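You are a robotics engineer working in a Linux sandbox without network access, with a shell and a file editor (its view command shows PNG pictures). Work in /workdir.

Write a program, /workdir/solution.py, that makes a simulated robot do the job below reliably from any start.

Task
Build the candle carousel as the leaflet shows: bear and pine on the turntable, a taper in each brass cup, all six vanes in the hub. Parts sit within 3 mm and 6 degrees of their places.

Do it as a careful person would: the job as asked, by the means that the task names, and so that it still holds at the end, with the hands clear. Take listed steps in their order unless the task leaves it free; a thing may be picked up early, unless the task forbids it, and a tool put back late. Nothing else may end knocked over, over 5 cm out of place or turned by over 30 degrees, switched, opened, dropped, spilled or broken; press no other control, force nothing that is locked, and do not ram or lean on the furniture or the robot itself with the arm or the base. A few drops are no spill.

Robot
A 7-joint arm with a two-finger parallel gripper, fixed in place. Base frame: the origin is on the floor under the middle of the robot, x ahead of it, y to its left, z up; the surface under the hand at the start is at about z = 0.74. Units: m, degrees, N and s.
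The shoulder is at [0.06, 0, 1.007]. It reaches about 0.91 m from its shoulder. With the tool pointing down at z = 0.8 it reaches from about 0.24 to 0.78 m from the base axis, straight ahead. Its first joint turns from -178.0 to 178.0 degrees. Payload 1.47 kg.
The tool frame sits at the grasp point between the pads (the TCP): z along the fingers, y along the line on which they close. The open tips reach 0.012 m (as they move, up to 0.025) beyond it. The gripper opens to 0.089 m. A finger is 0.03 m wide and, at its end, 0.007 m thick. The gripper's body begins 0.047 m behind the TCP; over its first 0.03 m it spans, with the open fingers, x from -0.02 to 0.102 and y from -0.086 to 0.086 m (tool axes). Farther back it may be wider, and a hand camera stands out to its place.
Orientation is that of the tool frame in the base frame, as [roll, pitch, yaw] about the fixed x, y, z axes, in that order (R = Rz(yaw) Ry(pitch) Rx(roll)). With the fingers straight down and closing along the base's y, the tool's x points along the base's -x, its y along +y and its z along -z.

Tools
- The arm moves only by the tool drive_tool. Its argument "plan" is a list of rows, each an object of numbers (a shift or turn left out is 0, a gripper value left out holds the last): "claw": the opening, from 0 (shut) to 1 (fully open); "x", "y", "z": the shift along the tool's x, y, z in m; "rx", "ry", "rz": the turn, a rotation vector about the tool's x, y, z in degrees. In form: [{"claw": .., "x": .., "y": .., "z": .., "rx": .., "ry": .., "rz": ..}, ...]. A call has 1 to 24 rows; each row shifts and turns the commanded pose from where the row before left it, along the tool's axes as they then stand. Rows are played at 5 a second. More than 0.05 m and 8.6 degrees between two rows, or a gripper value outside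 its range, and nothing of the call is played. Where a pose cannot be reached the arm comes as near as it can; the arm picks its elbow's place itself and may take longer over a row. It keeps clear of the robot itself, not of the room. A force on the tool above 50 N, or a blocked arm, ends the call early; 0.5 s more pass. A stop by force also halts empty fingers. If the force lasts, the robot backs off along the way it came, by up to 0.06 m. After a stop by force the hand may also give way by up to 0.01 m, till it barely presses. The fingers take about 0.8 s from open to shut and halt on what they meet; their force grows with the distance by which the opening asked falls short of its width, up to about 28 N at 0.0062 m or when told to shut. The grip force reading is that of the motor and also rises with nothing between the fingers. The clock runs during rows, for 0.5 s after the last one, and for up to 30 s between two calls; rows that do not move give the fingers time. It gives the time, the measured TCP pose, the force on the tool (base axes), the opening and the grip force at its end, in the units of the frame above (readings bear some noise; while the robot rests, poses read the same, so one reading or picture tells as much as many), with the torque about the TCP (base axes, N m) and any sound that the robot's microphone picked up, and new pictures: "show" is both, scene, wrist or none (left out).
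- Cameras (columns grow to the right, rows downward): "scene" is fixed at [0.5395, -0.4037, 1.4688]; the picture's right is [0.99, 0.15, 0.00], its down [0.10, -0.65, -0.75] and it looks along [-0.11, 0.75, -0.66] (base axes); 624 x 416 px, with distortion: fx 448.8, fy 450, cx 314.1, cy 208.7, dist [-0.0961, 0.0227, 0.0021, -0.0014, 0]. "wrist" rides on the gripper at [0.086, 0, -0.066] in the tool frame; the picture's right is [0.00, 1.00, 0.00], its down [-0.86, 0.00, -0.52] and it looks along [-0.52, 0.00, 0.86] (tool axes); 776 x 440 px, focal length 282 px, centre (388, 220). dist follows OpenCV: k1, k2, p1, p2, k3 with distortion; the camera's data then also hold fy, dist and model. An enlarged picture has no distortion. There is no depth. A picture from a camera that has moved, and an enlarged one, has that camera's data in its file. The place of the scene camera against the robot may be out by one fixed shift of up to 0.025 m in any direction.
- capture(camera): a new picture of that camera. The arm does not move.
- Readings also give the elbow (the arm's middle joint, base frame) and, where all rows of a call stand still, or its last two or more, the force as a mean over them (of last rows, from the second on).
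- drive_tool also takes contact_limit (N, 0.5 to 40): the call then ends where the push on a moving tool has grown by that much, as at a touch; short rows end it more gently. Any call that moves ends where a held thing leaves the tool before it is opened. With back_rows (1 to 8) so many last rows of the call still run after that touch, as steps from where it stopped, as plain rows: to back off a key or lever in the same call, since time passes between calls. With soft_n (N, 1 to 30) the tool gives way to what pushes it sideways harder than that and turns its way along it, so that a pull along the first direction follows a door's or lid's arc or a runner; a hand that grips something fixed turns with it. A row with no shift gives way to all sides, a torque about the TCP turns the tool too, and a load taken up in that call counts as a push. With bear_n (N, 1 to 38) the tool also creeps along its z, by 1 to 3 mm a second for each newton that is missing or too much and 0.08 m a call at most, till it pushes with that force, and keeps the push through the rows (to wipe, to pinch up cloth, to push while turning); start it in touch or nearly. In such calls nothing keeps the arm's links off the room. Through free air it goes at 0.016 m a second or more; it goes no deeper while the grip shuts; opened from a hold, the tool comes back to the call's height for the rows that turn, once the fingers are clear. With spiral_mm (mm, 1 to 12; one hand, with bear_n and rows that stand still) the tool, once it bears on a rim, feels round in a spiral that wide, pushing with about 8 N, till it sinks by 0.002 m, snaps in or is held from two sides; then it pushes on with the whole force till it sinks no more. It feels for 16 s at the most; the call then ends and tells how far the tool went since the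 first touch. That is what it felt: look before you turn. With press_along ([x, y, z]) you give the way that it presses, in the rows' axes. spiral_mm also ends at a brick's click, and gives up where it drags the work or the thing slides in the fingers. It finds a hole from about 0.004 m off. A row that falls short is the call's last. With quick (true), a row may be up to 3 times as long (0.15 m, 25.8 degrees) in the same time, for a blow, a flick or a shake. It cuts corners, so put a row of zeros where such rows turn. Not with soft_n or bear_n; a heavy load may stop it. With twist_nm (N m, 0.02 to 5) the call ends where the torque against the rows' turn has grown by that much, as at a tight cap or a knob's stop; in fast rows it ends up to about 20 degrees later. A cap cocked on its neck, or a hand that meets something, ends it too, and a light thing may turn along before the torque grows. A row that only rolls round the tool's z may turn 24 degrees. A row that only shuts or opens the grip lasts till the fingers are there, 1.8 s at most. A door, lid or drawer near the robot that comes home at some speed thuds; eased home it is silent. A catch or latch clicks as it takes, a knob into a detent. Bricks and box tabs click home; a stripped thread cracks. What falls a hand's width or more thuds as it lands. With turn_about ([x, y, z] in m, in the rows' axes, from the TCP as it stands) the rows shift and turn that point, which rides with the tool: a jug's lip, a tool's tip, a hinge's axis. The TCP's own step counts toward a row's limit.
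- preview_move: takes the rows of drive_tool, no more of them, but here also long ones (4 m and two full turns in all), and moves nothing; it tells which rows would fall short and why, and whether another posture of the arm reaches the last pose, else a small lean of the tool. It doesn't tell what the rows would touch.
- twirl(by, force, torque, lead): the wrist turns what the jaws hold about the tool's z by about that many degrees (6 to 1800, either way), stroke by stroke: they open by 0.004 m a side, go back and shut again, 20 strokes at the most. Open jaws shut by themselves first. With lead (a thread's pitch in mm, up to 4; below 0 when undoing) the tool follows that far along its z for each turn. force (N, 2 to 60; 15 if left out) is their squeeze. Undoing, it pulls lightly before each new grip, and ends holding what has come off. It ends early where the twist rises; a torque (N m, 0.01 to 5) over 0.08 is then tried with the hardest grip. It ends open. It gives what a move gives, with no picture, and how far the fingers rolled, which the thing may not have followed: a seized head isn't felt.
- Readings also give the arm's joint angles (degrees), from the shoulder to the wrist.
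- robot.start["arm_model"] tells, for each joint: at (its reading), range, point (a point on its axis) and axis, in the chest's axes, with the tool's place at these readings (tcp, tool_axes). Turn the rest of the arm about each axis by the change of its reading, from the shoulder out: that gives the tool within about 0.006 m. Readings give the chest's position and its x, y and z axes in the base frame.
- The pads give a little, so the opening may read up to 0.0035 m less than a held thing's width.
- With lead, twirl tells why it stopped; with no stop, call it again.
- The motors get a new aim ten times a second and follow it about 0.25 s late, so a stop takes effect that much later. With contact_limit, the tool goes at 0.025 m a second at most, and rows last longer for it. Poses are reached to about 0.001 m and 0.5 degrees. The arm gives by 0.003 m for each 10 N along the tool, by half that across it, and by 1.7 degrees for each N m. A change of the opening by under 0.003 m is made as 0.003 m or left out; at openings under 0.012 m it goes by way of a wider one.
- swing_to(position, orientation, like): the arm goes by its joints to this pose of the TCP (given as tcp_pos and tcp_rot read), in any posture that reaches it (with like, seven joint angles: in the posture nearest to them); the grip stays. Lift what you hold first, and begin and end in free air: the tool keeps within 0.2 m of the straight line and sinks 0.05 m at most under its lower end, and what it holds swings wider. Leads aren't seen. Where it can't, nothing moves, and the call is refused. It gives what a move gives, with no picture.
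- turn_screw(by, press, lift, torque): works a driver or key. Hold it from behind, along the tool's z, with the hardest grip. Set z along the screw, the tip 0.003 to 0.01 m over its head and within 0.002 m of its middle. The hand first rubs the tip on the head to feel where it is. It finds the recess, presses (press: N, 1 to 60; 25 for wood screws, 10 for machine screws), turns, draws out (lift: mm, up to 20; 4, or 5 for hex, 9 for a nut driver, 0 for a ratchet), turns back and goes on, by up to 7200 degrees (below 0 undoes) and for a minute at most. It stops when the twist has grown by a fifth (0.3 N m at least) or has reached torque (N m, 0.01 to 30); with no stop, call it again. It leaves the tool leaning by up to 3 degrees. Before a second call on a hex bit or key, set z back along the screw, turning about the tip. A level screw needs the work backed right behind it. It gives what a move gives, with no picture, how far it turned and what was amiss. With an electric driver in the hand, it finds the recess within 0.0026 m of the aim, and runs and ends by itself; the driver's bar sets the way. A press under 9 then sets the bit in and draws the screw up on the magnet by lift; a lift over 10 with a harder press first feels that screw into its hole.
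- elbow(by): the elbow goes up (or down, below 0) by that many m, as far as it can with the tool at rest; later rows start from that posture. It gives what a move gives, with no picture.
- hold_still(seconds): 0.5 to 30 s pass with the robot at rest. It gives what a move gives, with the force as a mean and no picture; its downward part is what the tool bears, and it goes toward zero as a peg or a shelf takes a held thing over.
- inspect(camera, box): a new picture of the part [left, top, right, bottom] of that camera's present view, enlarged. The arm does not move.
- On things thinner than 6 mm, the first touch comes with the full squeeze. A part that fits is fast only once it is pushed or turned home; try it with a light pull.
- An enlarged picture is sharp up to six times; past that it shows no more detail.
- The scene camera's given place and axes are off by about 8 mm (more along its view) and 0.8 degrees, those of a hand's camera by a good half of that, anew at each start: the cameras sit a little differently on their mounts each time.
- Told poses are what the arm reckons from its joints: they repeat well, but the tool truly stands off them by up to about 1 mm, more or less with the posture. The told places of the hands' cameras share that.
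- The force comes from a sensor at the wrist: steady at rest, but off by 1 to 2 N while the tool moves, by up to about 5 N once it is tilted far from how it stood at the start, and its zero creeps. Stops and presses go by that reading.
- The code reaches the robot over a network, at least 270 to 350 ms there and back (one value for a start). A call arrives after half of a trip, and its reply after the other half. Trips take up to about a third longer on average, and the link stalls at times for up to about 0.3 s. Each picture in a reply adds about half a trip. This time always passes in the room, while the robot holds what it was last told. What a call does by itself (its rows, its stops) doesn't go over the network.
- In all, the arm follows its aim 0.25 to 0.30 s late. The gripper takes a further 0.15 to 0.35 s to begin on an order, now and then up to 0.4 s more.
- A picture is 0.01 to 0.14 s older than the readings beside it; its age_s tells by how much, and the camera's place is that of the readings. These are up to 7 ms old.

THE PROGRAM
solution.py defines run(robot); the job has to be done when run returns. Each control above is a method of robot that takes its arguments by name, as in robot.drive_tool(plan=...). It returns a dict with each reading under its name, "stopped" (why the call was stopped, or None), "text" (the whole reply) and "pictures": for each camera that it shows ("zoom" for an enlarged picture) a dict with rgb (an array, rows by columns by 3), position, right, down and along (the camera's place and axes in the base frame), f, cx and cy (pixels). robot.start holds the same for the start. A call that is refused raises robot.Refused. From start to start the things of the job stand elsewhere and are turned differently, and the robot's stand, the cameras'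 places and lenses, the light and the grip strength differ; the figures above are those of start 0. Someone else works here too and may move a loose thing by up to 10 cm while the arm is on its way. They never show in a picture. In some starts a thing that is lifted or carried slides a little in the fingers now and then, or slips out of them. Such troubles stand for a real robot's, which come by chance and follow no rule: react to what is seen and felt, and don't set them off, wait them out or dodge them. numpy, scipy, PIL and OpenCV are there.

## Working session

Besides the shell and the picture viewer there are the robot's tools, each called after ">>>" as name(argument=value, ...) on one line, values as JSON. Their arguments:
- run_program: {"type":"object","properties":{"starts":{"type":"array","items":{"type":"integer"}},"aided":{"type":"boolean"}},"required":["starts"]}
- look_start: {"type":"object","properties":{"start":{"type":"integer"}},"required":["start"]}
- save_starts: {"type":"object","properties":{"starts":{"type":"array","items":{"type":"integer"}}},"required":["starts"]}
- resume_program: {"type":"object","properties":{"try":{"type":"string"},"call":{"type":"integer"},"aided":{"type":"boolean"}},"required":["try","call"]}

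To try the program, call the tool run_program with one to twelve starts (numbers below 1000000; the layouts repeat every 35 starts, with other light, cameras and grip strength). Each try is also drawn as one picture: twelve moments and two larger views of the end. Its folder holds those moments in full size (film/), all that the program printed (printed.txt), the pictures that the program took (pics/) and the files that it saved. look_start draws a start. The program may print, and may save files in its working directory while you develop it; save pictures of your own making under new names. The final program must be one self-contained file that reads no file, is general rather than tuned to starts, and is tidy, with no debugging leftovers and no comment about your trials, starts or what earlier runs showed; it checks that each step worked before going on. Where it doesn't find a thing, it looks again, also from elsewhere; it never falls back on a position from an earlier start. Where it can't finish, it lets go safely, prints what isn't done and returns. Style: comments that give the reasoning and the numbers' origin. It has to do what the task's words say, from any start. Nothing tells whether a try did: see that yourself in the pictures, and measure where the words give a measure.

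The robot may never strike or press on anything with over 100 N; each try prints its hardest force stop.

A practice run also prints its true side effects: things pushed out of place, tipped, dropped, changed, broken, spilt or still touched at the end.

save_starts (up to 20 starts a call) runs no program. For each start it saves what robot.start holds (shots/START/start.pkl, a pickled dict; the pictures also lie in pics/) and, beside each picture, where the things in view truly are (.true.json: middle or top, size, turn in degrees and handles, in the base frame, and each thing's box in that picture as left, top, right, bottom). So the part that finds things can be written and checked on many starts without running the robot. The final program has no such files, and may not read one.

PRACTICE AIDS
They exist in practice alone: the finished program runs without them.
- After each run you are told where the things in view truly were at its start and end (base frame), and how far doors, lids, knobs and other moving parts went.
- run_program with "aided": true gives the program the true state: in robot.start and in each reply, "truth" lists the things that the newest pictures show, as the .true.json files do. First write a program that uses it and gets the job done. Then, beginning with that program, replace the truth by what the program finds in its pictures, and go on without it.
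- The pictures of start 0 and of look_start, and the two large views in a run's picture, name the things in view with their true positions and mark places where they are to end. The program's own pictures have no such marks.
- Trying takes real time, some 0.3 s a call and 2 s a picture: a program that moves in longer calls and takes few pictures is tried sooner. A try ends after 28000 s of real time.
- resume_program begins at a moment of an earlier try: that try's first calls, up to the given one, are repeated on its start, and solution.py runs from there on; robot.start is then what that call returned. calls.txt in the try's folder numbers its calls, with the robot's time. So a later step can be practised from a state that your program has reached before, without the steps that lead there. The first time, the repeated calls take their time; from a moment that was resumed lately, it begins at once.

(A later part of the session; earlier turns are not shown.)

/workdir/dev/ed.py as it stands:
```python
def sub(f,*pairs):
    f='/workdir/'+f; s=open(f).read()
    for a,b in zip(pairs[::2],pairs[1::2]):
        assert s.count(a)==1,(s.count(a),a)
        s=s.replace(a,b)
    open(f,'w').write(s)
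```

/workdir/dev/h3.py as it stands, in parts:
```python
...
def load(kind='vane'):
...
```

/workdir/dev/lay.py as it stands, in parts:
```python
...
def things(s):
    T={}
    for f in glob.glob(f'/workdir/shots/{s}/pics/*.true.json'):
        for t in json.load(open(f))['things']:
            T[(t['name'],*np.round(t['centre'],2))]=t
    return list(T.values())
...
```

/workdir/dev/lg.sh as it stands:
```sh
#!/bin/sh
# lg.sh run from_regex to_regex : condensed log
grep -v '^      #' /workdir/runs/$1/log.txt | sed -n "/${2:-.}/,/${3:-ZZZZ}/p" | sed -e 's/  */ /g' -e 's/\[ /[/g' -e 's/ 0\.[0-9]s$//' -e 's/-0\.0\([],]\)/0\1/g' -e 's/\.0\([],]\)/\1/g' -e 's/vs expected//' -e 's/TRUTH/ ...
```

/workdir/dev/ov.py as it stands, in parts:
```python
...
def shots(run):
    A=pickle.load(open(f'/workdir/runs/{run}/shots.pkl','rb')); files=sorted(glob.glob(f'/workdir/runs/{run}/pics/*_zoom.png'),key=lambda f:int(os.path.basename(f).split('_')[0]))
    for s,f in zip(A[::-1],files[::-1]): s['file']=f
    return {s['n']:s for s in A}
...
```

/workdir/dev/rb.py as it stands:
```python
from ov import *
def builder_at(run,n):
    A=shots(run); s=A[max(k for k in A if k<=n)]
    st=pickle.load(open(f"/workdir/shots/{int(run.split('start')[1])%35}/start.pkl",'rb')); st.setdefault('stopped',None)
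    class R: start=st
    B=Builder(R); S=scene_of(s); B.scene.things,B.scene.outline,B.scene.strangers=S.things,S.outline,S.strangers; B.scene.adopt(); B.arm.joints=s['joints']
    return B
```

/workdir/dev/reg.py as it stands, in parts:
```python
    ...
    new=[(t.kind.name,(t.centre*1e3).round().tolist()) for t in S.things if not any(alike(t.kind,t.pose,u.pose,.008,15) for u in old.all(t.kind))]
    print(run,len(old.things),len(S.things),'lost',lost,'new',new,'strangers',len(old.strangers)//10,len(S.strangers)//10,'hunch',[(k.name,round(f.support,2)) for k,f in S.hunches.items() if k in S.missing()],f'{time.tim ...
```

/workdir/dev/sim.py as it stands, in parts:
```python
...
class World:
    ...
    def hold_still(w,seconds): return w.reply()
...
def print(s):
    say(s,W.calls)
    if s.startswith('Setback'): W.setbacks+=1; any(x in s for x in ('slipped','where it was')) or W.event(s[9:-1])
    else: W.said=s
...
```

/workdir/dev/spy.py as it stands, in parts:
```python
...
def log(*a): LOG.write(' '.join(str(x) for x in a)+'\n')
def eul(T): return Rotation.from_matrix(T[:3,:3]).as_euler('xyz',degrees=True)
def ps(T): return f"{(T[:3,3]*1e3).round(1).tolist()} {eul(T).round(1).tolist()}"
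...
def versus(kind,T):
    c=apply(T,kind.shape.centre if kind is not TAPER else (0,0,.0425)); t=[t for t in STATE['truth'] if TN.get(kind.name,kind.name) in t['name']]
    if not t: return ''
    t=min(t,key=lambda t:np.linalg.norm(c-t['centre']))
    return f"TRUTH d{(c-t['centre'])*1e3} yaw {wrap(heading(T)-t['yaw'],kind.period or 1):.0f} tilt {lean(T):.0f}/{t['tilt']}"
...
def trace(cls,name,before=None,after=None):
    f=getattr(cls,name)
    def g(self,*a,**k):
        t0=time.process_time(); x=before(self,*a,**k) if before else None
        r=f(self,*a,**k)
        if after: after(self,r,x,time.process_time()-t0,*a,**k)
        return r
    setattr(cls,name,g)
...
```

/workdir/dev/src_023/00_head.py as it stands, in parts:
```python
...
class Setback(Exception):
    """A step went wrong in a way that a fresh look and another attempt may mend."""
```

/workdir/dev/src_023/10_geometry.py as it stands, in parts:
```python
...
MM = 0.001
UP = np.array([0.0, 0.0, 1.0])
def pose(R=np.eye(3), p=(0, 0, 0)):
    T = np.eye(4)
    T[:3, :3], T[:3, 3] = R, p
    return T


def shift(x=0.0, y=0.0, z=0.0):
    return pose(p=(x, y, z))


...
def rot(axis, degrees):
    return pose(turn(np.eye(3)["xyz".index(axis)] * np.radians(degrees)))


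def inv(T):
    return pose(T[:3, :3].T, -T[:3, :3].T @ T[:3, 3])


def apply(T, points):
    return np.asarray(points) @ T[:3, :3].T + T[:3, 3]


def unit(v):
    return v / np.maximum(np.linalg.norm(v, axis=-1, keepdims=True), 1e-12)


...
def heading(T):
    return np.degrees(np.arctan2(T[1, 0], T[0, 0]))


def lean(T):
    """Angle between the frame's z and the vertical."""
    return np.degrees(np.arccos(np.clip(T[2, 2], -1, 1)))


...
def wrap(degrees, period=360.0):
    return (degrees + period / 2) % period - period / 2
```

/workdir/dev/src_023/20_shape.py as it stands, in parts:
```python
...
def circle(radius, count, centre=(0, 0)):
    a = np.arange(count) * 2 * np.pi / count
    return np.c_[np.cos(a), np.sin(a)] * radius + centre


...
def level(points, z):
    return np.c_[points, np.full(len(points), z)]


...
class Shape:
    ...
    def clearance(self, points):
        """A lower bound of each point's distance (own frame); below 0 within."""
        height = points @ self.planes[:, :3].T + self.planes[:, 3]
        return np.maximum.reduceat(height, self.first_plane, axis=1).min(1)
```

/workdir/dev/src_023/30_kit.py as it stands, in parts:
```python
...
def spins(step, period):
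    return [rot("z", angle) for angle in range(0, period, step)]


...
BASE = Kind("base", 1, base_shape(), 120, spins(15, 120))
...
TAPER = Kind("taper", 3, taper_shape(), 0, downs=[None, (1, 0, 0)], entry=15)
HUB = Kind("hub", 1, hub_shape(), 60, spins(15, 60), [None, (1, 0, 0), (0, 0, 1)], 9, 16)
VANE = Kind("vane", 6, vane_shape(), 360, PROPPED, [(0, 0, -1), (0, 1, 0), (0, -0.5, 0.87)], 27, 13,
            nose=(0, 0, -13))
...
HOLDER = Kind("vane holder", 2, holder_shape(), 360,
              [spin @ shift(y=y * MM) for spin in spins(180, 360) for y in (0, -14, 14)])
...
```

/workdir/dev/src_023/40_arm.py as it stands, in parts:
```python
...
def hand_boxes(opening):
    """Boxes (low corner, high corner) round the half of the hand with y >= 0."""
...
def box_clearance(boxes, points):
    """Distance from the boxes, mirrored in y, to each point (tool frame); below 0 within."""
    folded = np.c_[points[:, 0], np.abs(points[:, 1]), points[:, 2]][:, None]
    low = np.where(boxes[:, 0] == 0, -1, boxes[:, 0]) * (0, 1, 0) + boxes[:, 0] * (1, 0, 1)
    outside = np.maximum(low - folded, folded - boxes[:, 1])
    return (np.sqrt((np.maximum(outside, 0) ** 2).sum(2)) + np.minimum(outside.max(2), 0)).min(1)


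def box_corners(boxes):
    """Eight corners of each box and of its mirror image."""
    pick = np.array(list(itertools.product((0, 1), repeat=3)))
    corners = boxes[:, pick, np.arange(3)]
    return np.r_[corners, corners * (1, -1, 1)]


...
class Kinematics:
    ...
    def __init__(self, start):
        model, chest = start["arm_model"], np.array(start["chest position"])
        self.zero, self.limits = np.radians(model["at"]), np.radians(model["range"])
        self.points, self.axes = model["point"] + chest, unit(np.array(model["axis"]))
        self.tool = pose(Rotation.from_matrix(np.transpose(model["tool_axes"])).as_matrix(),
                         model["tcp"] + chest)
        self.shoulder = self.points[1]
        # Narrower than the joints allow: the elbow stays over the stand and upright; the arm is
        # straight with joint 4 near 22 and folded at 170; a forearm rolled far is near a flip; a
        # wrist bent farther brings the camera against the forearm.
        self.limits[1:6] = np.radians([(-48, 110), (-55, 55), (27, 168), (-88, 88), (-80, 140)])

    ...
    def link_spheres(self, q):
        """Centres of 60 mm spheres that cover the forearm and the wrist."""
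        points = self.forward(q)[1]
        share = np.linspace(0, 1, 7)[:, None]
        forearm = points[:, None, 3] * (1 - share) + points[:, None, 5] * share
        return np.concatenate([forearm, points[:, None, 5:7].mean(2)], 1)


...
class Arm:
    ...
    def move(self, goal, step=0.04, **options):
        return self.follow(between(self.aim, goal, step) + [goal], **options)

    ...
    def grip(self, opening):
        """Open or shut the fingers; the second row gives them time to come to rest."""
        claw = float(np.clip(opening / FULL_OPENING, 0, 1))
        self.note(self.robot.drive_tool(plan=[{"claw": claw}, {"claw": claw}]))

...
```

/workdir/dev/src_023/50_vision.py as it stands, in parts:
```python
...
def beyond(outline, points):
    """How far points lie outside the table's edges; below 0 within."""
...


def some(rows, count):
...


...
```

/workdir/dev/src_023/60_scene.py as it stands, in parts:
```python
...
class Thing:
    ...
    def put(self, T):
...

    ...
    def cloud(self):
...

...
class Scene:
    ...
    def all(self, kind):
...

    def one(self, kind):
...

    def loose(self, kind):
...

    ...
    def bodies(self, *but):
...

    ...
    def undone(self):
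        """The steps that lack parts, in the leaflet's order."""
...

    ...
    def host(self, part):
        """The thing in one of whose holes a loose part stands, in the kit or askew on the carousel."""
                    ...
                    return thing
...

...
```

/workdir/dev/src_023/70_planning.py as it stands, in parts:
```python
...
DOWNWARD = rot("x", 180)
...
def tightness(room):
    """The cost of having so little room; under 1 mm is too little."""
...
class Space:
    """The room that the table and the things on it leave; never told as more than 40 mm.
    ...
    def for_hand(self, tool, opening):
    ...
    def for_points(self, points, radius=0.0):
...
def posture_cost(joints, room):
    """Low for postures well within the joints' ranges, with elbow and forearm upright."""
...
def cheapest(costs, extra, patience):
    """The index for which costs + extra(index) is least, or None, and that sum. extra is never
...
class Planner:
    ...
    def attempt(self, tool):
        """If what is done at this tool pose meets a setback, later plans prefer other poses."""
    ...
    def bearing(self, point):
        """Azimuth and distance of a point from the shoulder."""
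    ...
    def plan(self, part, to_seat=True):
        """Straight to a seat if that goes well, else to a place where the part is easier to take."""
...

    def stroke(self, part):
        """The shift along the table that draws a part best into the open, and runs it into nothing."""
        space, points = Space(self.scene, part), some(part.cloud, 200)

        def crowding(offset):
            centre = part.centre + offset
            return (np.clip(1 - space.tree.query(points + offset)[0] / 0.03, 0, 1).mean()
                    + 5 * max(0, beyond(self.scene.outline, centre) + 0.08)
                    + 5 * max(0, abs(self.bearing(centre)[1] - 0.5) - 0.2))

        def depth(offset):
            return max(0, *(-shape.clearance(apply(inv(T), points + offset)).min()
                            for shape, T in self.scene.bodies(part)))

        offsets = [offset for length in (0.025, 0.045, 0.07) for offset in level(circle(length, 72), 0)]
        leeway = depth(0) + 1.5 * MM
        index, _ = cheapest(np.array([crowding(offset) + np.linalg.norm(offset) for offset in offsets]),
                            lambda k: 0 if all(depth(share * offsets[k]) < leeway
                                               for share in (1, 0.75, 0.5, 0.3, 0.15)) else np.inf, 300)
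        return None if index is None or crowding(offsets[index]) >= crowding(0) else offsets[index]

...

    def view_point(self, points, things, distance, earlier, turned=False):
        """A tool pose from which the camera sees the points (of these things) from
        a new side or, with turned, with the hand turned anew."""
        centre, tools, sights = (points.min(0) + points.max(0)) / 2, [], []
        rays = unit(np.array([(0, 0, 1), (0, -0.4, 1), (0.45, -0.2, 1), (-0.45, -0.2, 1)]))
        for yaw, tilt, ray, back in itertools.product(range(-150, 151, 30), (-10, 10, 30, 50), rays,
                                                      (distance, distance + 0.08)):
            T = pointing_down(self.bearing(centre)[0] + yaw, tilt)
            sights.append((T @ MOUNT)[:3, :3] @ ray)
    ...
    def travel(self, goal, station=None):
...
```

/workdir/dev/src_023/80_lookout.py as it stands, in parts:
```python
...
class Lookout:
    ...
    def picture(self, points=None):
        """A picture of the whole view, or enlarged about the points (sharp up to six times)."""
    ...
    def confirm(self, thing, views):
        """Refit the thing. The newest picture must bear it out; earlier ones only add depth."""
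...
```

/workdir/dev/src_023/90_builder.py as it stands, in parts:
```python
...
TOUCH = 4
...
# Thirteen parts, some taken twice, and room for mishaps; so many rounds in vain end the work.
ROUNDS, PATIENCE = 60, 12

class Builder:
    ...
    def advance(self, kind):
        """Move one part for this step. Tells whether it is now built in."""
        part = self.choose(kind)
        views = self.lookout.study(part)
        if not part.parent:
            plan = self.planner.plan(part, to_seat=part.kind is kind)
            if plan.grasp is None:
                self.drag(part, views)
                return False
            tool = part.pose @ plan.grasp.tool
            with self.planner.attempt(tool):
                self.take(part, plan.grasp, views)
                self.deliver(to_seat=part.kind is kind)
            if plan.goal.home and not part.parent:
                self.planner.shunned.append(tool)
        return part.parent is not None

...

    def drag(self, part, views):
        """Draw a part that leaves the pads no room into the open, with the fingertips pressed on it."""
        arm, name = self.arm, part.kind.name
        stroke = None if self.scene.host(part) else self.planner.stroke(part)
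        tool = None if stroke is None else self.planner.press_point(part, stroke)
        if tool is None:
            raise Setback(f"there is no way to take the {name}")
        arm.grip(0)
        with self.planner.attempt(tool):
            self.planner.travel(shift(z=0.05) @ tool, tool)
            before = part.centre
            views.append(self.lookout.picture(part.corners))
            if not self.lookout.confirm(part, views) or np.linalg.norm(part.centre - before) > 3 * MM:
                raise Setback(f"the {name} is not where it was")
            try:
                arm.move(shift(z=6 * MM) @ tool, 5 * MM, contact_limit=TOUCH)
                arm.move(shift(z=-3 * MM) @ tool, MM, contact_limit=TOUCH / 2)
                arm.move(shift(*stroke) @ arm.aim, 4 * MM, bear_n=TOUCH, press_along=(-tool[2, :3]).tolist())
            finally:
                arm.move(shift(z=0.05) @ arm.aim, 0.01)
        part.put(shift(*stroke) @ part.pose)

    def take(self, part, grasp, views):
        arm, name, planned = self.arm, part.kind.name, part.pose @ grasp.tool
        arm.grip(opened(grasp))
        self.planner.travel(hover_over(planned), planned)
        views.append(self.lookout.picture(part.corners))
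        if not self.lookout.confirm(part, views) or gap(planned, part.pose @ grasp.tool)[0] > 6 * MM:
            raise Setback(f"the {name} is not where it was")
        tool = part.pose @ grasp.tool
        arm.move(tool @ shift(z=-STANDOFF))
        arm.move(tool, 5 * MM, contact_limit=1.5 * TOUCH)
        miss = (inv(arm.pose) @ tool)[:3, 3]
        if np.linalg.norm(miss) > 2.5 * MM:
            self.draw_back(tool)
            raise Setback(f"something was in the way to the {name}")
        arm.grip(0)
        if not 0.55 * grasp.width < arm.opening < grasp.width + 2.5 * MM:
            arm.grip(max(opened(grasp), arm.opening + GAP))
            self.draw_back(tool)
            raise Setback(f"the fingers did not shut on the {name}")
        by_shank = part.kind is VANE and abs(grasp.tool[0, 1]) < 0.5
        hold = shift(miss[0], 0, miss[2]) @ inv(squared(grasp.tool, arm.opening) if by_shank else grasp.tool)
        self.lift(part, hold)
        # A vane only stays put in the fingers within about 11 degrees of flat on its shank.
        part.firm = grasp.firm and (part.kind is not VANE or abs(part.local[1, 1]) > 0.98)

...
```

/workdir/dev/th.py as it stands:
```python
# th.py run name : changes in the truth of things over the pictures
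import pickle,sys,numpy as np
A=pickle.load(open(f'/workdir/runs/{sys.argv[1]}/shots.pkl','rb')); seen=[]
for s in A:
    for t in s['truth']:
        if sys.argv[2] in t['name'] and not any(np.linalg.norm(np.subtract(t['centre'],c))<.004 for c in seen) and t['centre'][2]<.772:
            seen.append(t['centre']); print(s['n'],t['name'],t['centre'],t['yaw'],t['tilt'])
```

```bash
cd /workdir && grep -E '^      #48[3-6] ' runs/023_start235/log.txt | cut -c1-330; grep -E '^(48[3-6])\b' runs/023_start235/calls.txt | cut -c1-200; grep -E 'press_point vane' runs/023_start235/log.txt | head -1; W=140 dev/lg.sh 023_start217 'CHAOS drops' | grep -E 'PRINT|plan|hold|take|put_down|study' | head -48
```

```text
      #483 drive t1052.8 n11 [0.3887, 0.1362, 0.789] [179.9, 0.0, -134.9] w0.0 F[0.5, 0.4, 0.1] q[19, -1, 3, 152, 0, 28, 157] ''
      #484 drive t1054.6 n8 [0.379, 0.139, 0.7878] [180.0, 0.1, -135.0] w0.0 F[0.7, 0.2, -0.5] q[20, -2, 4, 154, 0, 28, 158] ''
      #485 drive t1057.2 n7 [0.3799, 0.1382, 0.8378] [180.0, 0.1, -135.0] w0.0 F[0.4, 0.1, -0.8] q[19, -10, 4, 152, 1, 38, 157] ''
      #486 swing t1059.0 n0 [0.3809, 0.1385, 0.9714] [180.0, 0.2, -135.0] w0.0 F[0.3, -0.1, -0.6] q[22, -24, 1, 139, 1, 64, 158] ''
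483 1052.8 s drive_tool
484 1054.6 s drive_tool
485 1057.2 s drive_tool
486 1059.0 s swing_to
  press_point vane [418.2, 172.5, 754.1] [10.5, 2.1, -127.1] stroke [-24.6   4.3   0. ] tool [388.9, 135.3, 787.9] [-180.0, 0.0, -135.0] 1s
PRINT CHAOS drops bear at [329,595,884] r_base 389 inside 336 t 0 call 106
PRINT Setback: the bear slipped out of the fingers. t 247.0 call 109
 refit vane holder s0.73 seen3.1/10 moved [-1. 0.4 0.1] 0.1deg T d[-2.2 -0.3 0. ] yaw -0 tilt 0/0
 refit vane holder s0.62 seen2.0/10 moved [-0.6 -0.5 0.3] 0.2deg T d[-0.5 -1.8 0.3] yaw -0 tilt 0/0
 plan bear cost 24.3 5.6s grasp [3.7,21.2,19] [90,-90,0] w45.6 TABLE [447.8,379.8,747.8] [18,0,-120]
 study bear [364.7,600.8,758] [106.1,5.5,42.3]
 plan bear cost 23.8 3.3s grasp [3.7,21.2,19] [90,-90,0] w45.6 TABLE [447.8,379.8,747.8] [18,0,-120]
PRINT FORCED drag t 0 call 147
 plan bear cost 25.2 4.0s grasp [3.7,17.9,13.8] [0,75,-90] w45.6 TABLE [31.8,479.9,756.2] [106.5,-1.9,147.5]
 study bear [390.5,604.6,755.4] [106,-0.6,42]
PRINT Setback: a bear is no longer where it was. t 364.5 call 160
 refit vane holder s0.71 seen3.6/9 moved [0.4 0.4 0.2] 0.1deg T d[-1.8 0.1 0.2] yaw -1 tilt 0/0
 refit vane holder s0.57 seen2.1/9 moved [-0.5 1.1 0.2] 0.0deg T d[-1.1 -0.7 0.4] yaw -0 tilt 0/0
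 plan bear cost 27.7 4.8s grasp [3.7,20.5,23.5] [0,-75,90] w45.6 TABLE [43,478.5,756.2] [106.5,-1.9,177.5]
 study bear [368.7,597,756.8] [103.8,9.1,45.9]
 plan bear cost 25.1 3.1s grasp [3.7,17.9,13.8] [0,-75,90] w45.6 TABLE [43,478.5,756.2] [106.5,-1.9,177.5]
 take
 hold bear s0.66 seen0.74  [0.2,-0.3,0.2] [-0.8,-0.3,0.1] T d[0.1 -1.4 -0.3] yaw -0 tilt 107/106
 plan bear cost 24.3 1.7s grasp [3.4,18.2,13.6] [1.3,-74.7,89.5] w46.1 TABLE [43,478.5,756.2] [106.5,-1.9,177.5]
 put_down
PRINT Setback: the bear slipped out of the fingers. t 468.9 call 208
 refit vane holder s0.76 seen3.3/10 moved [0.4 -0.1 0.1] 0.0deg T d[-1.4 0.1 0.3] yaw -1 tilt 0/0
 refit vane holder s0.65 seen3.0/10 moved [-0.4 -1. 0.5] 0.5deg T d[-1.4 -1.7 1. ] yaw 0 tilt 0/0
 plan vane cost 10.5 11.7s grasp [10.6,0,30] [-180,8,-180] w7.8 TABLE [-25,604.8,752.5] [-32,8.7,-62.5]
 study vane [81,406.6,755.3] [-3.4,10.2,11.5]
 refit vane holder s0.79 seen1.3/4 moved [2.3 -0.5 -0.6] 0.5deg T d[0.9 -2.3 0.3] yaw -0 tilt 0/0
 plan vane cost 12.9 7.5s grasp [10.6,-12.8,26.5] [147.7,6.8,175.7] w13.0 TABLE [-44.1,586.3,752.5] [-32,8.7,-32.5]
 take
 hold vane s0.64 seen0.47  [1.8,-0.3,-0.3] [-0.9,-5,0.5] T d[1.3 -2. -0.9] yaw -1 tilt 4/4
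 plan vane cost 9.3 1.0s grasp [12.4,0.3,29.9] [-179.1,3,-179.6] w8.0 TABLE [-25,604.8,752.5] [-32,8.7,-62.5]
 put_down
 plan bear cost 24.7 2.6s grasp [3.7,20.5,23.5] [0,-75,90] w45.6 TABLE [143,418.5,756.2] [106.5,-1.9,177.5]
 study bear [101.8,460.5,755.9] [106,0.2,24.4]
 refit vane holder s0.85 seen1.2/4 moved [-0.9 0.3 0. ] 0.1deg T d[0. -2. 0.3] yaw 0 tilt 0/0
 plan bear cost 24.8 2.2s grasp [3.7,20.5,23.5] [0,-75,90] w45.6 TABLE [143,418.5,756.2] [106.5,-1.9,177.5]
 take
 hold bear s0.69 seen0.68  [0.3,-0.2,0] [-0.4,-0.6,0.1] T d[0.8 -1. 0.3] yaw 0 tilt 107/106
 plan bear cost 24.2 1.7s grasp [3.5,20.5,23.1] [0.7,-74.4,89.6] w46.1 TABLE [143,418.5,756.2] [106.5,-1.9,177.5]
 put_down
 plan bear cost 13.1 2.8s grasp [3.7,23.1,24.8] [-180,-75,-90] w45.6 TABLE [133.4,444.1,743.9] [18,0,30]
 study bear [142.9,417.8,756.2] [106.5,-1.9,177.4]
 refit vane holder s0.84 seen1.2/5 moved [0.3 0.2 -0. ] 0.0deg T d[0.4 -1.8 0.3] yaw 0 tilt 0/0
 plan bear cost 12.7 3.2s grasp [3.7,23.1,24.8] [-180,-75,-90] w45.6 TABLE [133.4,444.1,743.9] [18,0,30]
PRINT FORCED drag t 0 call 304
PRINT Setback: the arm fell short: out of reach. t 708.0 call 313
 refit vane holder s0.76 seen3.1/10 moved [-0.7 -0.3 -0. ] 0.0deg T d[-2.1 -0.2 0.3] yaw -1 tilt 0/0
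 refit vane holder s0.65 seen2.0/10 moved [-0.7 0.3 0.3] 0.1deg T d[-0.3 -1.6 0.6] yaw -0 tilt 0/0
 plan bear cost 11.6 3.4s grasp [3.7,23.1,24.8] [-180,-75,-90] w45.6 TABLE [133.4,444.1,743.9] [18,0,30]
```

```bash
cd /workdir && for s in 217:200:208 217:358:366; do IFS=: read r a b <<<"$s"; echo "== $r"; awk -v a=$a -v b=$b '/^      #[0-9]+ /{n=substr($1,2)+0; if(n>=a&&n<=b&&$2!="inspect")print}' runs/023_start$r/log.txt | sed -e 's/  */ /g; s/, /,/g; s/q\[[^]]*\]//' | cut -c1-200; done;  W=140 dev/lg.sh 023_start217 'call 313' | grep -E 'PRINT|plan|hold |take|put_down|study|DRAG' | head -20; dev/py th.py 023_start217 bear | tail -12 | cut -c1-120
```

```text
== 217
 #200 swing t452.3 n0 [0.3836,0.5856,0.8343] [-179.2,1.1,-48.1] w0.0541 F[-0.2,0.0,-0.5]  ''
 #202 drive t454.2 n2 [0.3836,0.5852,0.8147] [-179.0,1.1,-48.1] w0.0541 F[-0.6,0.2,-0.2]  ''
 #203 drive t457.1 n10 [0.3839,0.5866,0.7697] [-179.0,1.1,-48.1] w0.0541 F[-0.4,-0.2,-0.2]  ''
 #204 drive t459.2 n2 [0.3839,0.5866,0.7699] [-179.0,1.1,-48.1] w0.0461 F[-0.4,-0.1,0.3]  ''
 #205 drive t462.4 n11 [0.3838,0.5874,0.8161] [-178.9,1.1,-48.1] w0.0461 F[-0.2,-0.4,-0.3]  ''
 #207 swing t465.9 n0 [0.384,0.5873,0.8617] [-179.0,1.1,-48.1] w0.0461 F[-0.5,-0.5,-0.7]  ''
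 #208 swing t468.9 n0 [0.0948,0.5431,0.8643] [-177.6,1.3,72.6] w0.0102 F[-1.4,-0.2,0.2]  ''
== 217
 #358 drive t793.7 n11 [0.1399,0.4483,0.7711] [-179.6,31.6,87.3] w0.0541 F[0.0,0.3,0.2]  ''
 #359 drive t796.0 n2 [0.1398,0.4482,0.7712] [-179.6,31.6,87.3] w0.0461 F[-0.1,0.0,0.2]  ''
 #360 drive t799.1 n11 [0.1401,0.448,0.8178] [-179.6,31.5,87.3] w0.0461 F[-0.1,0.3,-0.2]  ''
 #362 swing t801.9 n0 [0.1422,0.4509,0.8848] [-179.6,31.5,87.3] w0.0461 F[-0.4,0.1,-0.6]  ''
 #363 swing t804.5 n0 [0.1389,0.4534,0.8799] [136.2,-1.3,15.2] w0.0461 F[0.3,0.0,-0.2]  ''
 #364 swing t807.1 n0 [0.1315,0.4607,0.8852] [-179.6,-56.8,-60.4] w0.0461 F[0.3,0.0,-0.1]  ''
 #365 swing t808.2 n0 [0.1297,0.4588,0.8246] [-179.5,-56.9,-60.5] w0.0448 F[-0.2,0.7,0.2]  ''
 #366 drive t809.1 n22 [0.1296,0.4583,0.8246] [-179.6,-57.1,-60.5] w0.016 F[-0.2,0.1,-0.1]  ''
PRINT Setback: the arm fell short: out of reach. t 708.0 call 313
 plan bear cost 11.6 3.4s grasp [3.7,23.1,24.8] [-180,-75,-90] w45.6 TABLE [133.4,444.1,743.9] [18,0,30]
 study bear [142.2,418.6,758.4] [107,-1.6,178.6]
 plan bear cost 12.2 2.8s grasp [3.7,23.1,24.8] [-180,-75,-90] w45.6 TABLE [133.4,444.1,743.9] [18,0,30]
 take
 hold bear s0.58 seen0.65  [0,0.1,0] [0.1,0,-0.3] T d[0.3 -1.9 0.4] yaw -1 tilt 107/106
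 plan bear cost 10.6 0.9s grasp [3.8,23.1,25] [-179,-75,-91.1] w46.1 TABLE [133.4,444.1,743.9] [18,0,30]
 put_down
PRINT Setback: the bear slipped out of the fingers. t 809.1 call 366
 plan bear cost 11.4 3.9s grasp [3.7,-23.1,24.8] [180,-75,90] w45.6 TABLE [147.8,440.2,743.9] [-18,0,120]
 study bear [149.8,482.2,759.7] [-108,1.7,-56.2]
 plan bear cost 12.5 3.4s grasp [3.7,-23.1,24.8] [180,-75,90] w45.6 TABLE [147.8,440.2,743.9] [-18,0,120]
PRINT FORCED drag t 0 call 403
 DRAG T d[0.7 -1.3 -0.2] yaw -1 tilt 107/106
 DRAGGED T d[-7.8 0.2 -12.2] yaw 4 tilt 106/0
 plan bear cost 12.6 3.0s grasp [3.7,-23.1,24.8] [180,-75,90] w45.6 TABLE [147.8,440.2,743.9] [-18,0,120]
 study bear [109.4,462.3,756.1] [-106.4,-0.6,-55.8]
PRINT Setback: a bear is no longer where it was. t 919.8 call 417
 plan bear cost 4.5 1.1s grasp [-20.1,0,43.6] [-180,40,-180] w8.0 seat [356.5,174.9,774.5] [0,-0.3,-143.6]
 study bear [134.5,472.7,740.1] [0,0,-58.8]
5 fretwork bear [0.329, 0.586, 0.762] 105.0 0
114 fretwork bear [0.383, 0.589, 0.75] 42.0 106
157 fretwork bear [0.386, 0.586, 0.75] 42.0 106
212 fretwork bear [0.113, 0.444, 0.75] 24.0 106
293 fretwork bear [0.14, 0.44, 0.75] 177.0 106
371 fretwork bear [0.169, 0.492, 0.75] -55.0 106
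414 fretwork bear [0.137, 0.471, 0.762] -60.0 0
469 fretwork bear [0.757, -0.154, 0.75] -61.0 106
515 fretwork bear [0.761, -0.151, 0.75] -53.0 106
```

```bash
cd /workdir && W=140 dev/lg.sh 023_start217 'call 417' | grep -E 'PRINT|plan|hold |take|put_down|study|DRAG|approach' | head -20; awk '/^      #[0-9]+ /{n=substr($1,2)+0; if(n>=448&&n<=468&&$2!="inspect")print}' runs/023_start217/log.txt | sed -e 's/  */ /g; s/, /,/g; s/q\[[^]]*\]//' | cut -c1-110 | head -12
```

```text
PRINT Setback: a bear is no longer where it was. t 919.8 call 417
 plan bear cost 4.5 1.1s grasp [-20.1,0,43.6] [-180,40,-180] w8.0 seat [356.5,174.9,774.5] [0,-0.3,-143.6]
 study bear [134.5,472.7,740.1] [0,0,-58.8]
 plan bear cost 4.6 1.1s grasp [-14.7,0,48.1] [-180,40,-180] w8.0 seat [356.5,174.9,774.5] [0,-0.3,-143.6]
 take
 hold bear s0.52 seen0.28  [0,-0.2,-0.2] [-0.7,-0.5,0.6] T d[1.1 -0.8 -0.2] yaw -0 tilt 1/0
 plan bear cost 4.0 0.1s grasp [-14.4,0.2,48.5] [-178.9,39.5,-179.3] w8.0 seat [356.5,174.9,774.5] [0,-0.3,-143.6]
 approach
PRINT Setback: the bear slipped out of the fingers. t 1008.8 call 465
 plan bear cost 24.7 2.7s grasp [3.7,-20.5,23.5] [0,-75,-90] w45.6 TABLE [119.9,431.8,756.2] [-106.5,-1.9,-57.5]
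 study bear [735,-161.9,756] [-105,-2,-60]
 plan bear cost 25.3 3.5s grasp [3.7,-17.9,13.8] [0,-75,-90] w45.6 TABLE [119.9,431.8,756.2] [-106.5,-1.9,-57.5]
PRINT FORCED drag t 0 call 504
 DRAG T d[-0.7 -1.1 -0.3] yaw -0 tilt 107/106
 DRAGGED T d[-29.3 0.2 -0.4] yaw -8 tilt 106/106
PRINT Not built in: bear,pine,taper,hub,vane. t 1122.4 call 518
 #448 swing t982.4 n0 [0.1627,0.3979,0.8719] [-180.0,-9.9,110.8] w0.0198 F[-0.5,-0.1,0.5]  ''
 #451 swing t985.0 n0 [0.163,0.3988,0.9725] [179.8,-10.1,110.8] w0.0198 F[-0.6,-0.1,-0.1]  ''
 #452 swing t986.9 n0 [0.1078,0.4748,0.9715] [-180.0,9.8,170.8] w0.0198 F[-0.3,0.1,0.2]  ''
 #453 swing t988.3 n0 [0.1084,0.4736,0.8546] [-179.9,9.8,170.7] w0.0198 F[-0.6,0.2,0.2]  ''
 #456 drive t992.4 n2 [0.1085,0.4737,0.8552] [179.9,9.8,170.7] w0.016 F[-0.3,0.0,-0.2]  ''
 #457 swing t994.5 n0 [0.1139,0.5106,0.8425] [179.9,40.2,120.2] w0.016 F[0.0,0.6,0.1]  ''
 #459 drive t996.4 n2 [0.1138,0.5103,0.8223] [179.9,39.9,119.5] w0.016 F[-0.1,0.0,0.3]  ''
 #460 drive t999.2 n10 [0.1285,0.4856,0.7884] [179.9,39.9,119.5] w0.016 F[-0.1,0.1,0.6]  ''
 #461 drive t1001.1 n2 [0.1284,0.4856,0.7883] [179.9,39.9,119.5] w0.008 F[-0.1,0.1,0.2]  ''
 #462 drive t1003.9 n10 [0.1284,0.4853,0.828] [179.9,39.9,119.5] w0.008 F[-0.3,0.2,-0.1]  ''
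 #464 swing t1006.2 n0 [0.1276,0.4849,0.9935] [179.9,39.9,119.5] w0.008 F[0.4,0.0,0.1]  ''
 #465 swing t1008.8 n0 [0.3827,0.1633,0.9939] [-178.9,39.7,37.1] w0.0 F[-0.2,0.3,0.2]  ''
```

```bash
cd /workdir && dev/py - <<'EOF'
from ov import *
A=shots('023_start219'); print([(n,round(A[n]['f'])) for n in sorted(A) if 660<n<690])
EOF
W=140 dev/lg.sh 023_start219 'call 482' 'call 682' | grep -E 'PRINT|plan|study|DRAG|press' | tail -8; dev/py ov.py 023_start219 2 $(dev/py - <<'EOF'
from ov import *
A=shots('023_start219'); print(*[f'{n}r' for n in sorted(A) if n<=682 and A[n]['f']>300][-2:])
EOF
)
```

```text
[(665, 282), (666, 340), (668, 362), (673, 517), (676, 282), (677, 590), (681, 282), (682, 954), (688, 282)]
 plan vane cost 1.7 0.1s grasp [16.9,0.4,29.4] [-178.9,5.9,-180] w8.2 seat [365.6,384.2,920.7] [0.3,-0.1,133.6]
 plan vane cost inf 2.1s
 plan vane cost inf 2.1s
 study vane [293.5,466.7,756.3] [148.3,5.7,-127.9]
 plan vane cost inf 2.0s
 DRAG T d[-0.9 0.3 -0.5] yaw 1 tilt 149/151
 press_point vane [293.9,466.5,755.4] [149.6,5,-128.3] stroke [-40.2 -57.3 0. ] tool False 18s
PRINT Setback: there is no way to take the vane. t 1460.0 call 682
```

View /workdir/dev/v.jpg

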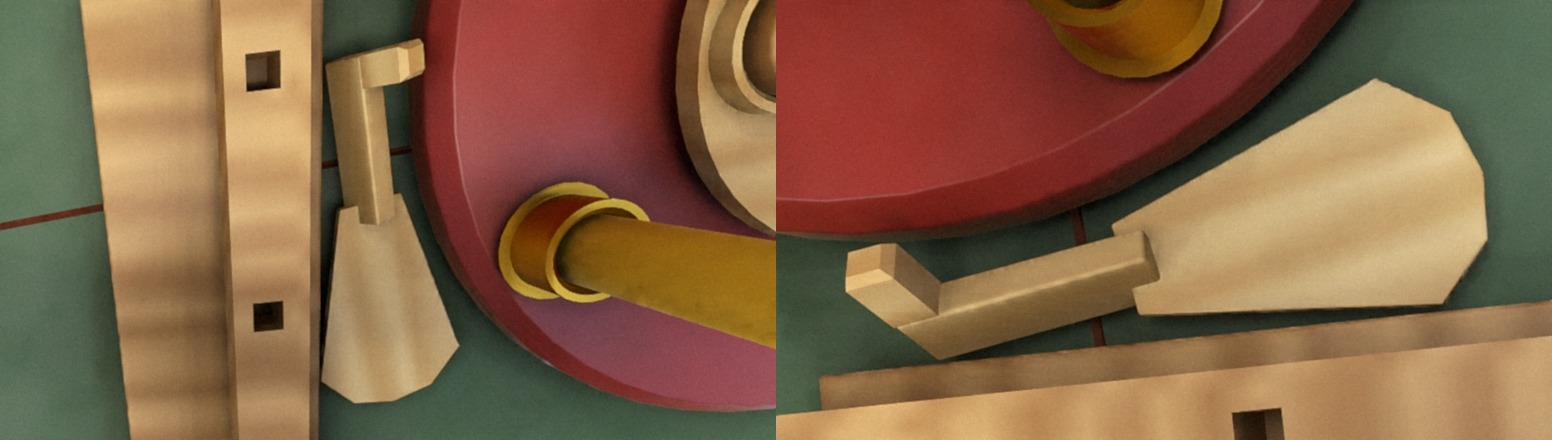

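```bash
cd /workdir && cat > dev/w1.py <<'EOF'
from rb import *
for run,n,kind in (('022_start197',801,TAPER),('022_start203',1289,TAPER),('023_start219',682,VANE)):
    B=builder_at(run,n); S=B.scene
    if kind is VANE:
        print([ (t.kind.name,t.parent is not None) for t in S.things if t.kind in (VANE,HUB)])
    part=[t for t in S.loose(kind) if lean(t.pose)>45][0]; tree=cKDTree(part.cloud)
    H=min(S.all(HOLDER),key=lambda t:tree.query(t.cloud)[0].min()); T0=H.pose
    d,i=tree.query(H.cloud); away=unit((H.cloud-part.cloud[i])[d<d.min()+.004].mean(0)*(1,1,0))
    print(run,'now',B.planner.plan(part).cost,'away',away.round(2),'near holder',[(t.kind.name,round(cKDTree(H.cloud).query(t.cloud)[0].min()*1e3)) for t in S.things if t is not H and cKDTree(H.cloud).query(t.cloud)[0].min()<.045])
    for L in (.02,.04):
        H.put(shift(*away*L)@T0); P=B.planner.plan(part); print('  ',L,round(P.cost,1),P.grasp and (P.grasp.tool[:3,3]*1e3).round())
    S.things.remove(H); P=B.planner.plan(part); print('   gone',round(P.cost,1))
EOF
dev/py w1.py
```

```text
022_start197 now inf away [-0.6  0.8 -0. ] near holder [('base', 26), ('vane', 2), ('taper', 1)]
   0.02 inf None
   0.04 inf None
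   gone inf
022_start203 now inf away [-0.8 -0.6 -0. ] near holder [('base', 31), ('taper', 1)]
   0.02 1.9 [-24.   6.  63.]
   0.04 1.9 [-24.   6.  63.]
   gone 1.9
[('hub', True), ('vane', False), ('vane', True), ('vane', True), ('vane', True), ('vane', True), ('vane', True)]
023_start219 now inf away [-0.6  0.8 -0. ] near holder [('base', 23), ('vane', 1)]
   0.02 inf None
   0.04 inf None
   gone inf
```

```bash
cd /workdir && dev/py - <<'EOF'
s=open('/workdir/src/70_planning.py').read()
a=s.index('    def stroke(self, part):'); b=s.index('    def view_point(')
new='''    def strokes(self, part):
        """Shifts along the table that bring a part into the open and run it into nothing, the best
        first. Open is 30 mm from other things, away from the carousel and the table's edges."""
        space, points = Space(self.scene, part), some(part.cloud, 200)

        def crowding(offset):
            centre = part.centre + offset
            return (np.clip(1 - space.tree.query(points + offset)[0] / 0.03, 0, 1).mean()
                    + 5 * max(0, 0.19 - np.linalg.norm((centre - self.scene.one(BASE).centre)[:2]))
                    + 5 * max(0, beyond(self.scene.outline, centre) + 0.06)
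                    + 5 * max(0, abs(self.bearing(centre)[1] - 0.5) - 0.2))

        def depth(offset):
            return max(0, *(-shape.clearance(apply(inv(T), points + offset)).min()
                            for shape, T in self.scene.bodies(part)))

        offsets = [offset for length in (0.03, 0.055, 0.08) for offset in level(circle(length, 72), 0)]
        present, leeway = crowding(0), depth(0) + 1.5 * MM
        for offset in sorted(offsets, key=lambda offset: crowding(offset) + np.linalg.norm(offset)):
            if crowding(offset) < present and all(depth(share * offset) < leeway
                                                  for share in (1, 0.75, 0.5, 0.3, 0.15)):
                yield offset

    def push_start(self, part, stroke):
        """A tool pose with the shut fingertips just behind a part, in line with its centre of mass and
        with room all along the stroke; None if there is none."""
        space, points, boxes = Space(self.scene, part), some(part.cloud, 300), hand_boxes(0)
        middle, ahead = apply(part.pose, part.kind.shape.mass_centre)[:2], unit(stroke)
        leans = [spin @ rot("y", tilt) @ inv(spin) for spin in spins(45, 360) for tilt in (20, 40)]
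        tools, awkward = [], []
        for leaning, spin, height in itertools.product([np.eye(4), *leans], spins(45, 360), (4, 9, 15)):
            T = leaning @ rot("z", np.degrees(np.arctan2(ahead[1], ahead[0]))) @ spin @ DOWNWARD
            tips = apply(T, box_corners(boxes[:1]).reshape(-1, 3))
            lowest = tips[tips[:, 2] < tips[:, 2].min() + 2 * MM].mean(0)
            tools.append(shift(*np.r_[middle, points[:, 2].min() + height * MM] - lowest) @ T)
            # Low down and with a flat side of the tips, the push is least likely to tip or turn it.
            awkward.append(lean(leaning) / 20 + height / 10 + abs(wrap(heading(spin), 90)) / 45)

        @functools.lru_cache(None)
        def backed(index):
            """The pose drawn back till it is 5 mm clear of the part, if it meets the part at all."""
            poses = [shift(*-back * ahead) @ tools[index] for back in np.arange(0.12, 0, -3 * MM)]
            rooms = np.array([box_clearance(boxes[:3], apply(inv(T), points)).min() for T in poses])
            near = np.argmax(rooms < 5 * MM)
            return poses[near - 1] if near and rooms[near:near + 5].min() < -MM else None

        def extra(index):
            if backed(index) is None:
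                return np.inf
            way = [shift(*share * stroke + up * UP) @ backed(index) for share, up
                   in ((0, 0), (0.25, 0), (0.5, 0), (0.75, 0), (1, 0), (0, 0.025), (0, 0.05), (1, 0.05))]
            room = min(space.for_hand(T, 0) for T in way)
            if room < MM:
                return np.inf
            postures, reach = self.reach(way, way[0])
            if space.for_points(self.chain.link_spheres(postures).reshape(-1, 3), 0.06) < 0.01:
                return np.inf
            return tightness(room) / 2 + posture_cost(postures, reach).max()

        index, _ = cheapest(self.postures(np.array(tools))[1] + awkward, extra, len(tools))
        return None if index is None else backed(index)

'''
open('/workdir/src/70_planning.py','w').write(s[:a]+new+s[b:])
s=open('/workdir/src/90_builder.py').read()
a=s.index('    def drag(self'); b=s.index('    def take(self')
new='''    def push(self, part, views):
        """Push a part that leaves the pads no room into the open, with the shut fingertips."""
        arm, name, before = self.arm, part.kind.name, part.centre
        strokes = [] if self.scene.host(part) else itertools.islice(self.planner.strokes(part), 0, 40, 3)
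        for stroke in strokes:
            tool = self.planner.push_start(part, stroke)
            if tool is not None:
                break
        else:
            raise Setback(f"there is no way to take the {name}")
        arm.grip(0)
        with self.planner.attempt(tool):
            self.planner.travel(shift(z=0.05) @ tool, tool)
            views.append(self.lookout.picture(part.corners))
            if not self.lookout.confirm(part, views) or np.linalg.norm(part.centre - before) > 3 * MM:
                raise Setback(f"the {name} is not where it was")
            # The parts weigh under a newton, so anything that can be felt is a jam.
            blocked = (arm.move(tool, 5 * MM, contact_limit=TOUCH)
                       or arm.move(shift(*stroke) @ tool, 4 * MM, contact_limit=TOUCH))
            arm.move(shift(*0.05 * UP - 3 * MM * unit(stroke)) @ arm.aim, 0.01)
            if blocked:
                raise Setback(f"the {name} cannot be pushed that way")
        part.put(shift(*stroke - 6 * MM * unit(stroke)) @ part.pose)

'''
s=(s[:a]+new+s[b:]).replace('self.drag(part, views)','self.push(part, views)').replace('ROUNDS, PATIENCE = 60, 12','ROUNDS, PATIENCE = 80, 18')
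open('/workdir/src/90_builder.py','w').write(s)
EOF
cat > dev/w2.py <<'EOF'
from rb import *
for run,n,kind in (('022_start197',801,TAPER),('022_start203',1289,TAPER),('023_start219',682,VANE)):
    B=builder_at(run,n); S=B.scene; P=B.planner
    part=[t for t in S.loose(kind) if lean(t.pose)>45][0]
    for rep in range(4):
        t0=time.time(); tool=None
        for k,stroke in enumerate(itertools.islice(P.strokes(part),0,40,3)):
            tool=P.push_start(part,stroke)
            if tool is not None: break
        print(run,k,stroke*1e3,tool is not None and ((tool[:3,3]*1e3).round().tolist(),eul(tool).round().tolist()),f'{time.time()-t0:.0f}s',flush=True)
        if tool is None: break
        part.put(shift(*stroke-6*MM*unit(stroke))@part.pose); c=P.plan(part).cost; print('   plan',round(c,1))
        if c<np.inf: break
EOF
dev/py w2.py
```

```text
022_start197 1 [-56.6 -56.6   0. ] ([357.0, 394.0, 781.0], [160.0, 0.0, 45.0]) 11s
   plan 29.1
022_start203 0 [23.  19.3  0. ] ([503.0, 222.0, 782.0], [-167.0, 15.0, 132.0]) 2s
   plan 1.9
023_start219 0 [-45.9 -65.5   0. ] ([298.0, 483.0, 783.0], [154.0, 32.0, 138.0]) 9s
   plan 58.2
```

```bash
cd /workdir && dev/py - <<'EOF'
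from ed import sub
sub('src/70_planning.py',
'''        offsets = [offset for length in (0.03, 0.055, 0.08) for offset in level(circle(length, 72), 0)]
        present, leeway = crowding(0), depth(0) + 1.5 * MM
        for offset in sorted(offsets, key=lambda offset: crowding(offset) + np.linalg.norm(offset)):
''','''        def cost(offset):
            # A round part that lies would roll away from a push across its axis.
            rolling = abs(np.cross(part.pose[:3, 2], unit(offset))[2]) * (part.kind in (TAPER, HUB))
            return crowding(offset) + np.linalg.norm(offset) + rolling

        offsets = [offset for length in (0.03, 0.055, 0.08) for offset in level(circle(length, 72), 0)]
        present, leeway = crowding(0), depth(0) + 1.5 * MM
        for offset in sorted(offsets, key=cost):
''')
EOF
dev/py w2.py
cat > dev/resume.py <<'EOF'


# ---- development only: begin in the middle of an earlier try, end once a pushed part is built in ----
class Done(Exception): pass
RS=dict(pushed=0)
trace(Planner,'push_start',after=lambda s,T,x,dt,part,st:log(f"  push_start {part.kind.name} {ps(part.pose)} stroke {st*1e3} tool {T is not None and ps(T)} {dt:.0f}s"))
trace(Builder,'push',lambda s,p,v:(RS.update(pushed=RS['pushed']+1),log('  PUSH',versus(p.kind,p.pose))),lambda s,r,x,dt,p,v:(s.lookout.picture(p.corners),log('  PUSHED',versus(p.kind,p.pose))))
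def _adv(s,r,x,dt,k):
    if RS['pushed'] and r and k not in s.scene.undone() or RS['pushed']>4: raise Done()
trace(Builder,'advance',after=_adv)
_run2=run
def run(robot):
    old=pickle.load(open('/workdir/shots/0/start.pkl','rb'))
    class R:
        Refused=robot.Refused
        start={'arm_model':old['arm_model'],**robot.hold_still(seconds=0.5),'pictures':robot.capture(camera='wrist')['pictures']}
        def __getattr__(s,n): return getattr(robot,n)
    _run2(R())
EOF
python3 - <<'EOF'
import pickle,re
a=[pickle.load(open(f'/workdir/shots/{k}/start.pkl','rb'))['arm_model'] for k in (0,22)]
print(a[0]['point'][3],a[1]['point'][3],a[0]['at'],a[1]['at'])
s=open('/workdir/dev/resume.py').read().replace("old=pickle.load(open('/workdir/shots/0/start.pkl','rb'))","old={'arm_model':"+repr(a[0])+"}")
open('/workdir/dev/resume.py','w').write(s)
EOF
dev/build.sh dev/spy.py dev/resume.py; grep -E '^ +#(21[0-3]) ' runs/022_start197/log.txt | cut -c1-90;  grep -E '^ +#(28[0-3]) ' runs/022_start203/log.txt | cut -c1-90; grep -n 'STEP' runs/023_start219/log.txt | sed -n '14,17p'
```

```text
022_start197 0 [-51.4 -61.3   0. ] ([353.0, 386.0, 784.0], [-178.0, 20.0, 140.0]) 5s
   plan 29.0
022_start203 0 [ 45.9 -65.5   0. ] ([467.0, 296.0, 768.0], [180.0, 0.0, -55.0]) 1s
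   plan 1.9
023_start219 0 [-45.9 -65.5   0. ] ([298.0, 483.0, 783.0], [154.0, 32.0, 138.0]) 8s
   plan 58.2
[0.0567, 0.0668, 0.2901] [0.1255, 0.2106, 0.1998] [92.24, 2.82, 0.71, 105.92, -0.06, 71.29, -87.04] [-94.78, -51.39, 65.52, 124.1, 45.47, 85.34, 134.26]
2861 solution.py
      #210 hold_ t422.9 n0 [0.3812, 0.2919, 1.0458] [-179.6, -0.1, -177.5] w0.0 F[0.4, 0.1
      #211 swing t424.4 n0 [0.3935, 0.3023, 1.1] [179.8, -0.1, 162.5] w0.0 F[0.5, 0.0, 0.7
      #212 drive t426.3 n2 [0.3934, 0.3024, 1.0999] [179.8, -0.1, 162.3] w0.02 F[0.5, 0.1,
      #213 swing t428.7 n0 [0.2612, 0.4338, 1.0993] [173.3, -3.8, 125.3] w0.02 F[0.4, -0.1
      #280 hold_ t566.6 n0 [0.5196, 0.2636, 1.0195] [-179.9, 0.0, 37.4] w0.0 F[-0.5, -0.8,
      #281 swing t568.0 n0 [0.4506, 0.2233, 1.1001] [-179.9, -0.2, 37.4] w0.0 F[-0.2, -0.6
      #282 drive t569.7 n2 [0.4508, 0.2238, 1.1002] [-179.9, -0.1, 36.9] w0.02 F[-0.4, -0.
      #283 swing t572.4 n0 [0.2496, 0.4669, 1.1037] [-179.8, -14.9, 67.9] w0.02 F[-0.3, -0
867:STEP vane t 1099.3 call 508
933:STEP vane t 1187.5 call 543
997:STEP vane t 1248.7 call 575
1061:STEP vane t 1323.0 call 610
```

>>> resume_program(try="022_start197", call=212, aided=true)

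```text
start 197: the program ran to its end; ended at 2007 s after 668 calls; force stops 0; side effects: none; picture: runs/024_start197/film.png
truly, at the start (base frame, m): carousel base middle [0.412, 0.257, 0.779], turned -46.0 degrees; carousel turntable middle [0.189, 0.583, 0.815], turned -39.0 degrees; fretwork bear middle [0.283, 0.683, 0.762], turned 166.0 degrees; fretwork pine middle [0.394, 0.625, 0.774], turned -12.0 degrees; beeswax taper middle [0.754, -0.059, 0.788], turned -14.0 degrees; beeswax taper middle [0.768, -0.006, 0.788], turned -14.0 degrees; beeswax taper middle [0.782, 0.047, 0.788], turned -14.0 degrees; vane hub middle [0.622, 0.016, 0.749], turned 141.0 degrees; carousel vane middle [0.228, 0.361, 0.752], turned 38.0 degrees; carousel vane middle [0.316, 0.465, 0.748], turned -17.0 degrees; carousel vane middle [0.496, 0.459, 0.747], turned -54.0 degrees; carousel vane middle [0.516, 0.064, 0.763], turned -45.0 degrees; carousel vane middle [0.562, 0.11, 0.763], turned -45.0 degrees; carousel vane middle [0.695, 0.232, 0.747], turned 17.0 degrees; vane holder middle [0.283, 0.375, 0.752], turned 132.0 degrees; vane holder middle [0.534, 0.138, 0.752], turned -45.0 degrees
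truly, at the end (base frame, m): carousel base middle [0.412, 0.257, 0.779], turned -46.0 degrees; carousel turntable middle [0.412, 0.256, 0.843], turned 126.0 degrees; fretwork bear middle [0.432, 0.222, 0.796], turned -147.0 degrees; fretwork pine middle [0.389, 0.289, 0.808], turned -142.0 degrees; beeswax taper middle [0.322, 0.284, 0.807], turned -62.0 degrees; beeswax taper middle [0.48, 0.322, 0.807], turned -35.0 degrees; beeswax taper middle [0.434, 0.166, 0.807], turned -157.0 degrees; vane hub middle [0.622, 0.016, 0.749], turned 141.0 degrees; carousel vane middle [0.14, 0.519, 0.747], turned -3.0 degrees; carousel vane middle [0.316, 0.465, 0.748], turned -17.0 degrees; carousel vane middle [0.496, 0.459, 0.747], turned -54.0 degrees; carousel vane middle [0.516, 0.064, 0.763], turned -45.0 degrees; carousel vane middle [0.562, 0.11, 0.763], turned -45.0 degrees; carousel vane middle [0.695, 0.232, 0.747], turned 17.0 degrees; vane holder middle [0.283, 0.375, 0.752], turned 132.0 degrees; vane holder middle [0.534, 0.138, 0.752], turned -45.0 degrees
solution.py:2823: UserWarning: Gimbal lock detected. Setting third angle to zero since it is not possible to uniquely determine all angles.
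  log(f"    plan {part.kind.name} cost {P.cost:.1f} {dt:.1f}s",*(() if P.grasp is None else (f"grasp {ps(P.grasp.tool)} w{P.grasp.width*1e3:.1f}",'seat' if P.goal.home else 'TABLE',ps(P.goal.pose))))
CRASH a,**k)
              ~~~~~^^^^^^^^^^^^^^^^^^^^^^^^^^^^^^^^^^^^^^^^
  File "solution.py", line 2852, in _adv
    if RS['pushed'] and r and k not in s.scene.undone() or RS['pushed']>4: raise Done()
                                                                           ^^^^^^^^^^^^
<run_path>.Done
```

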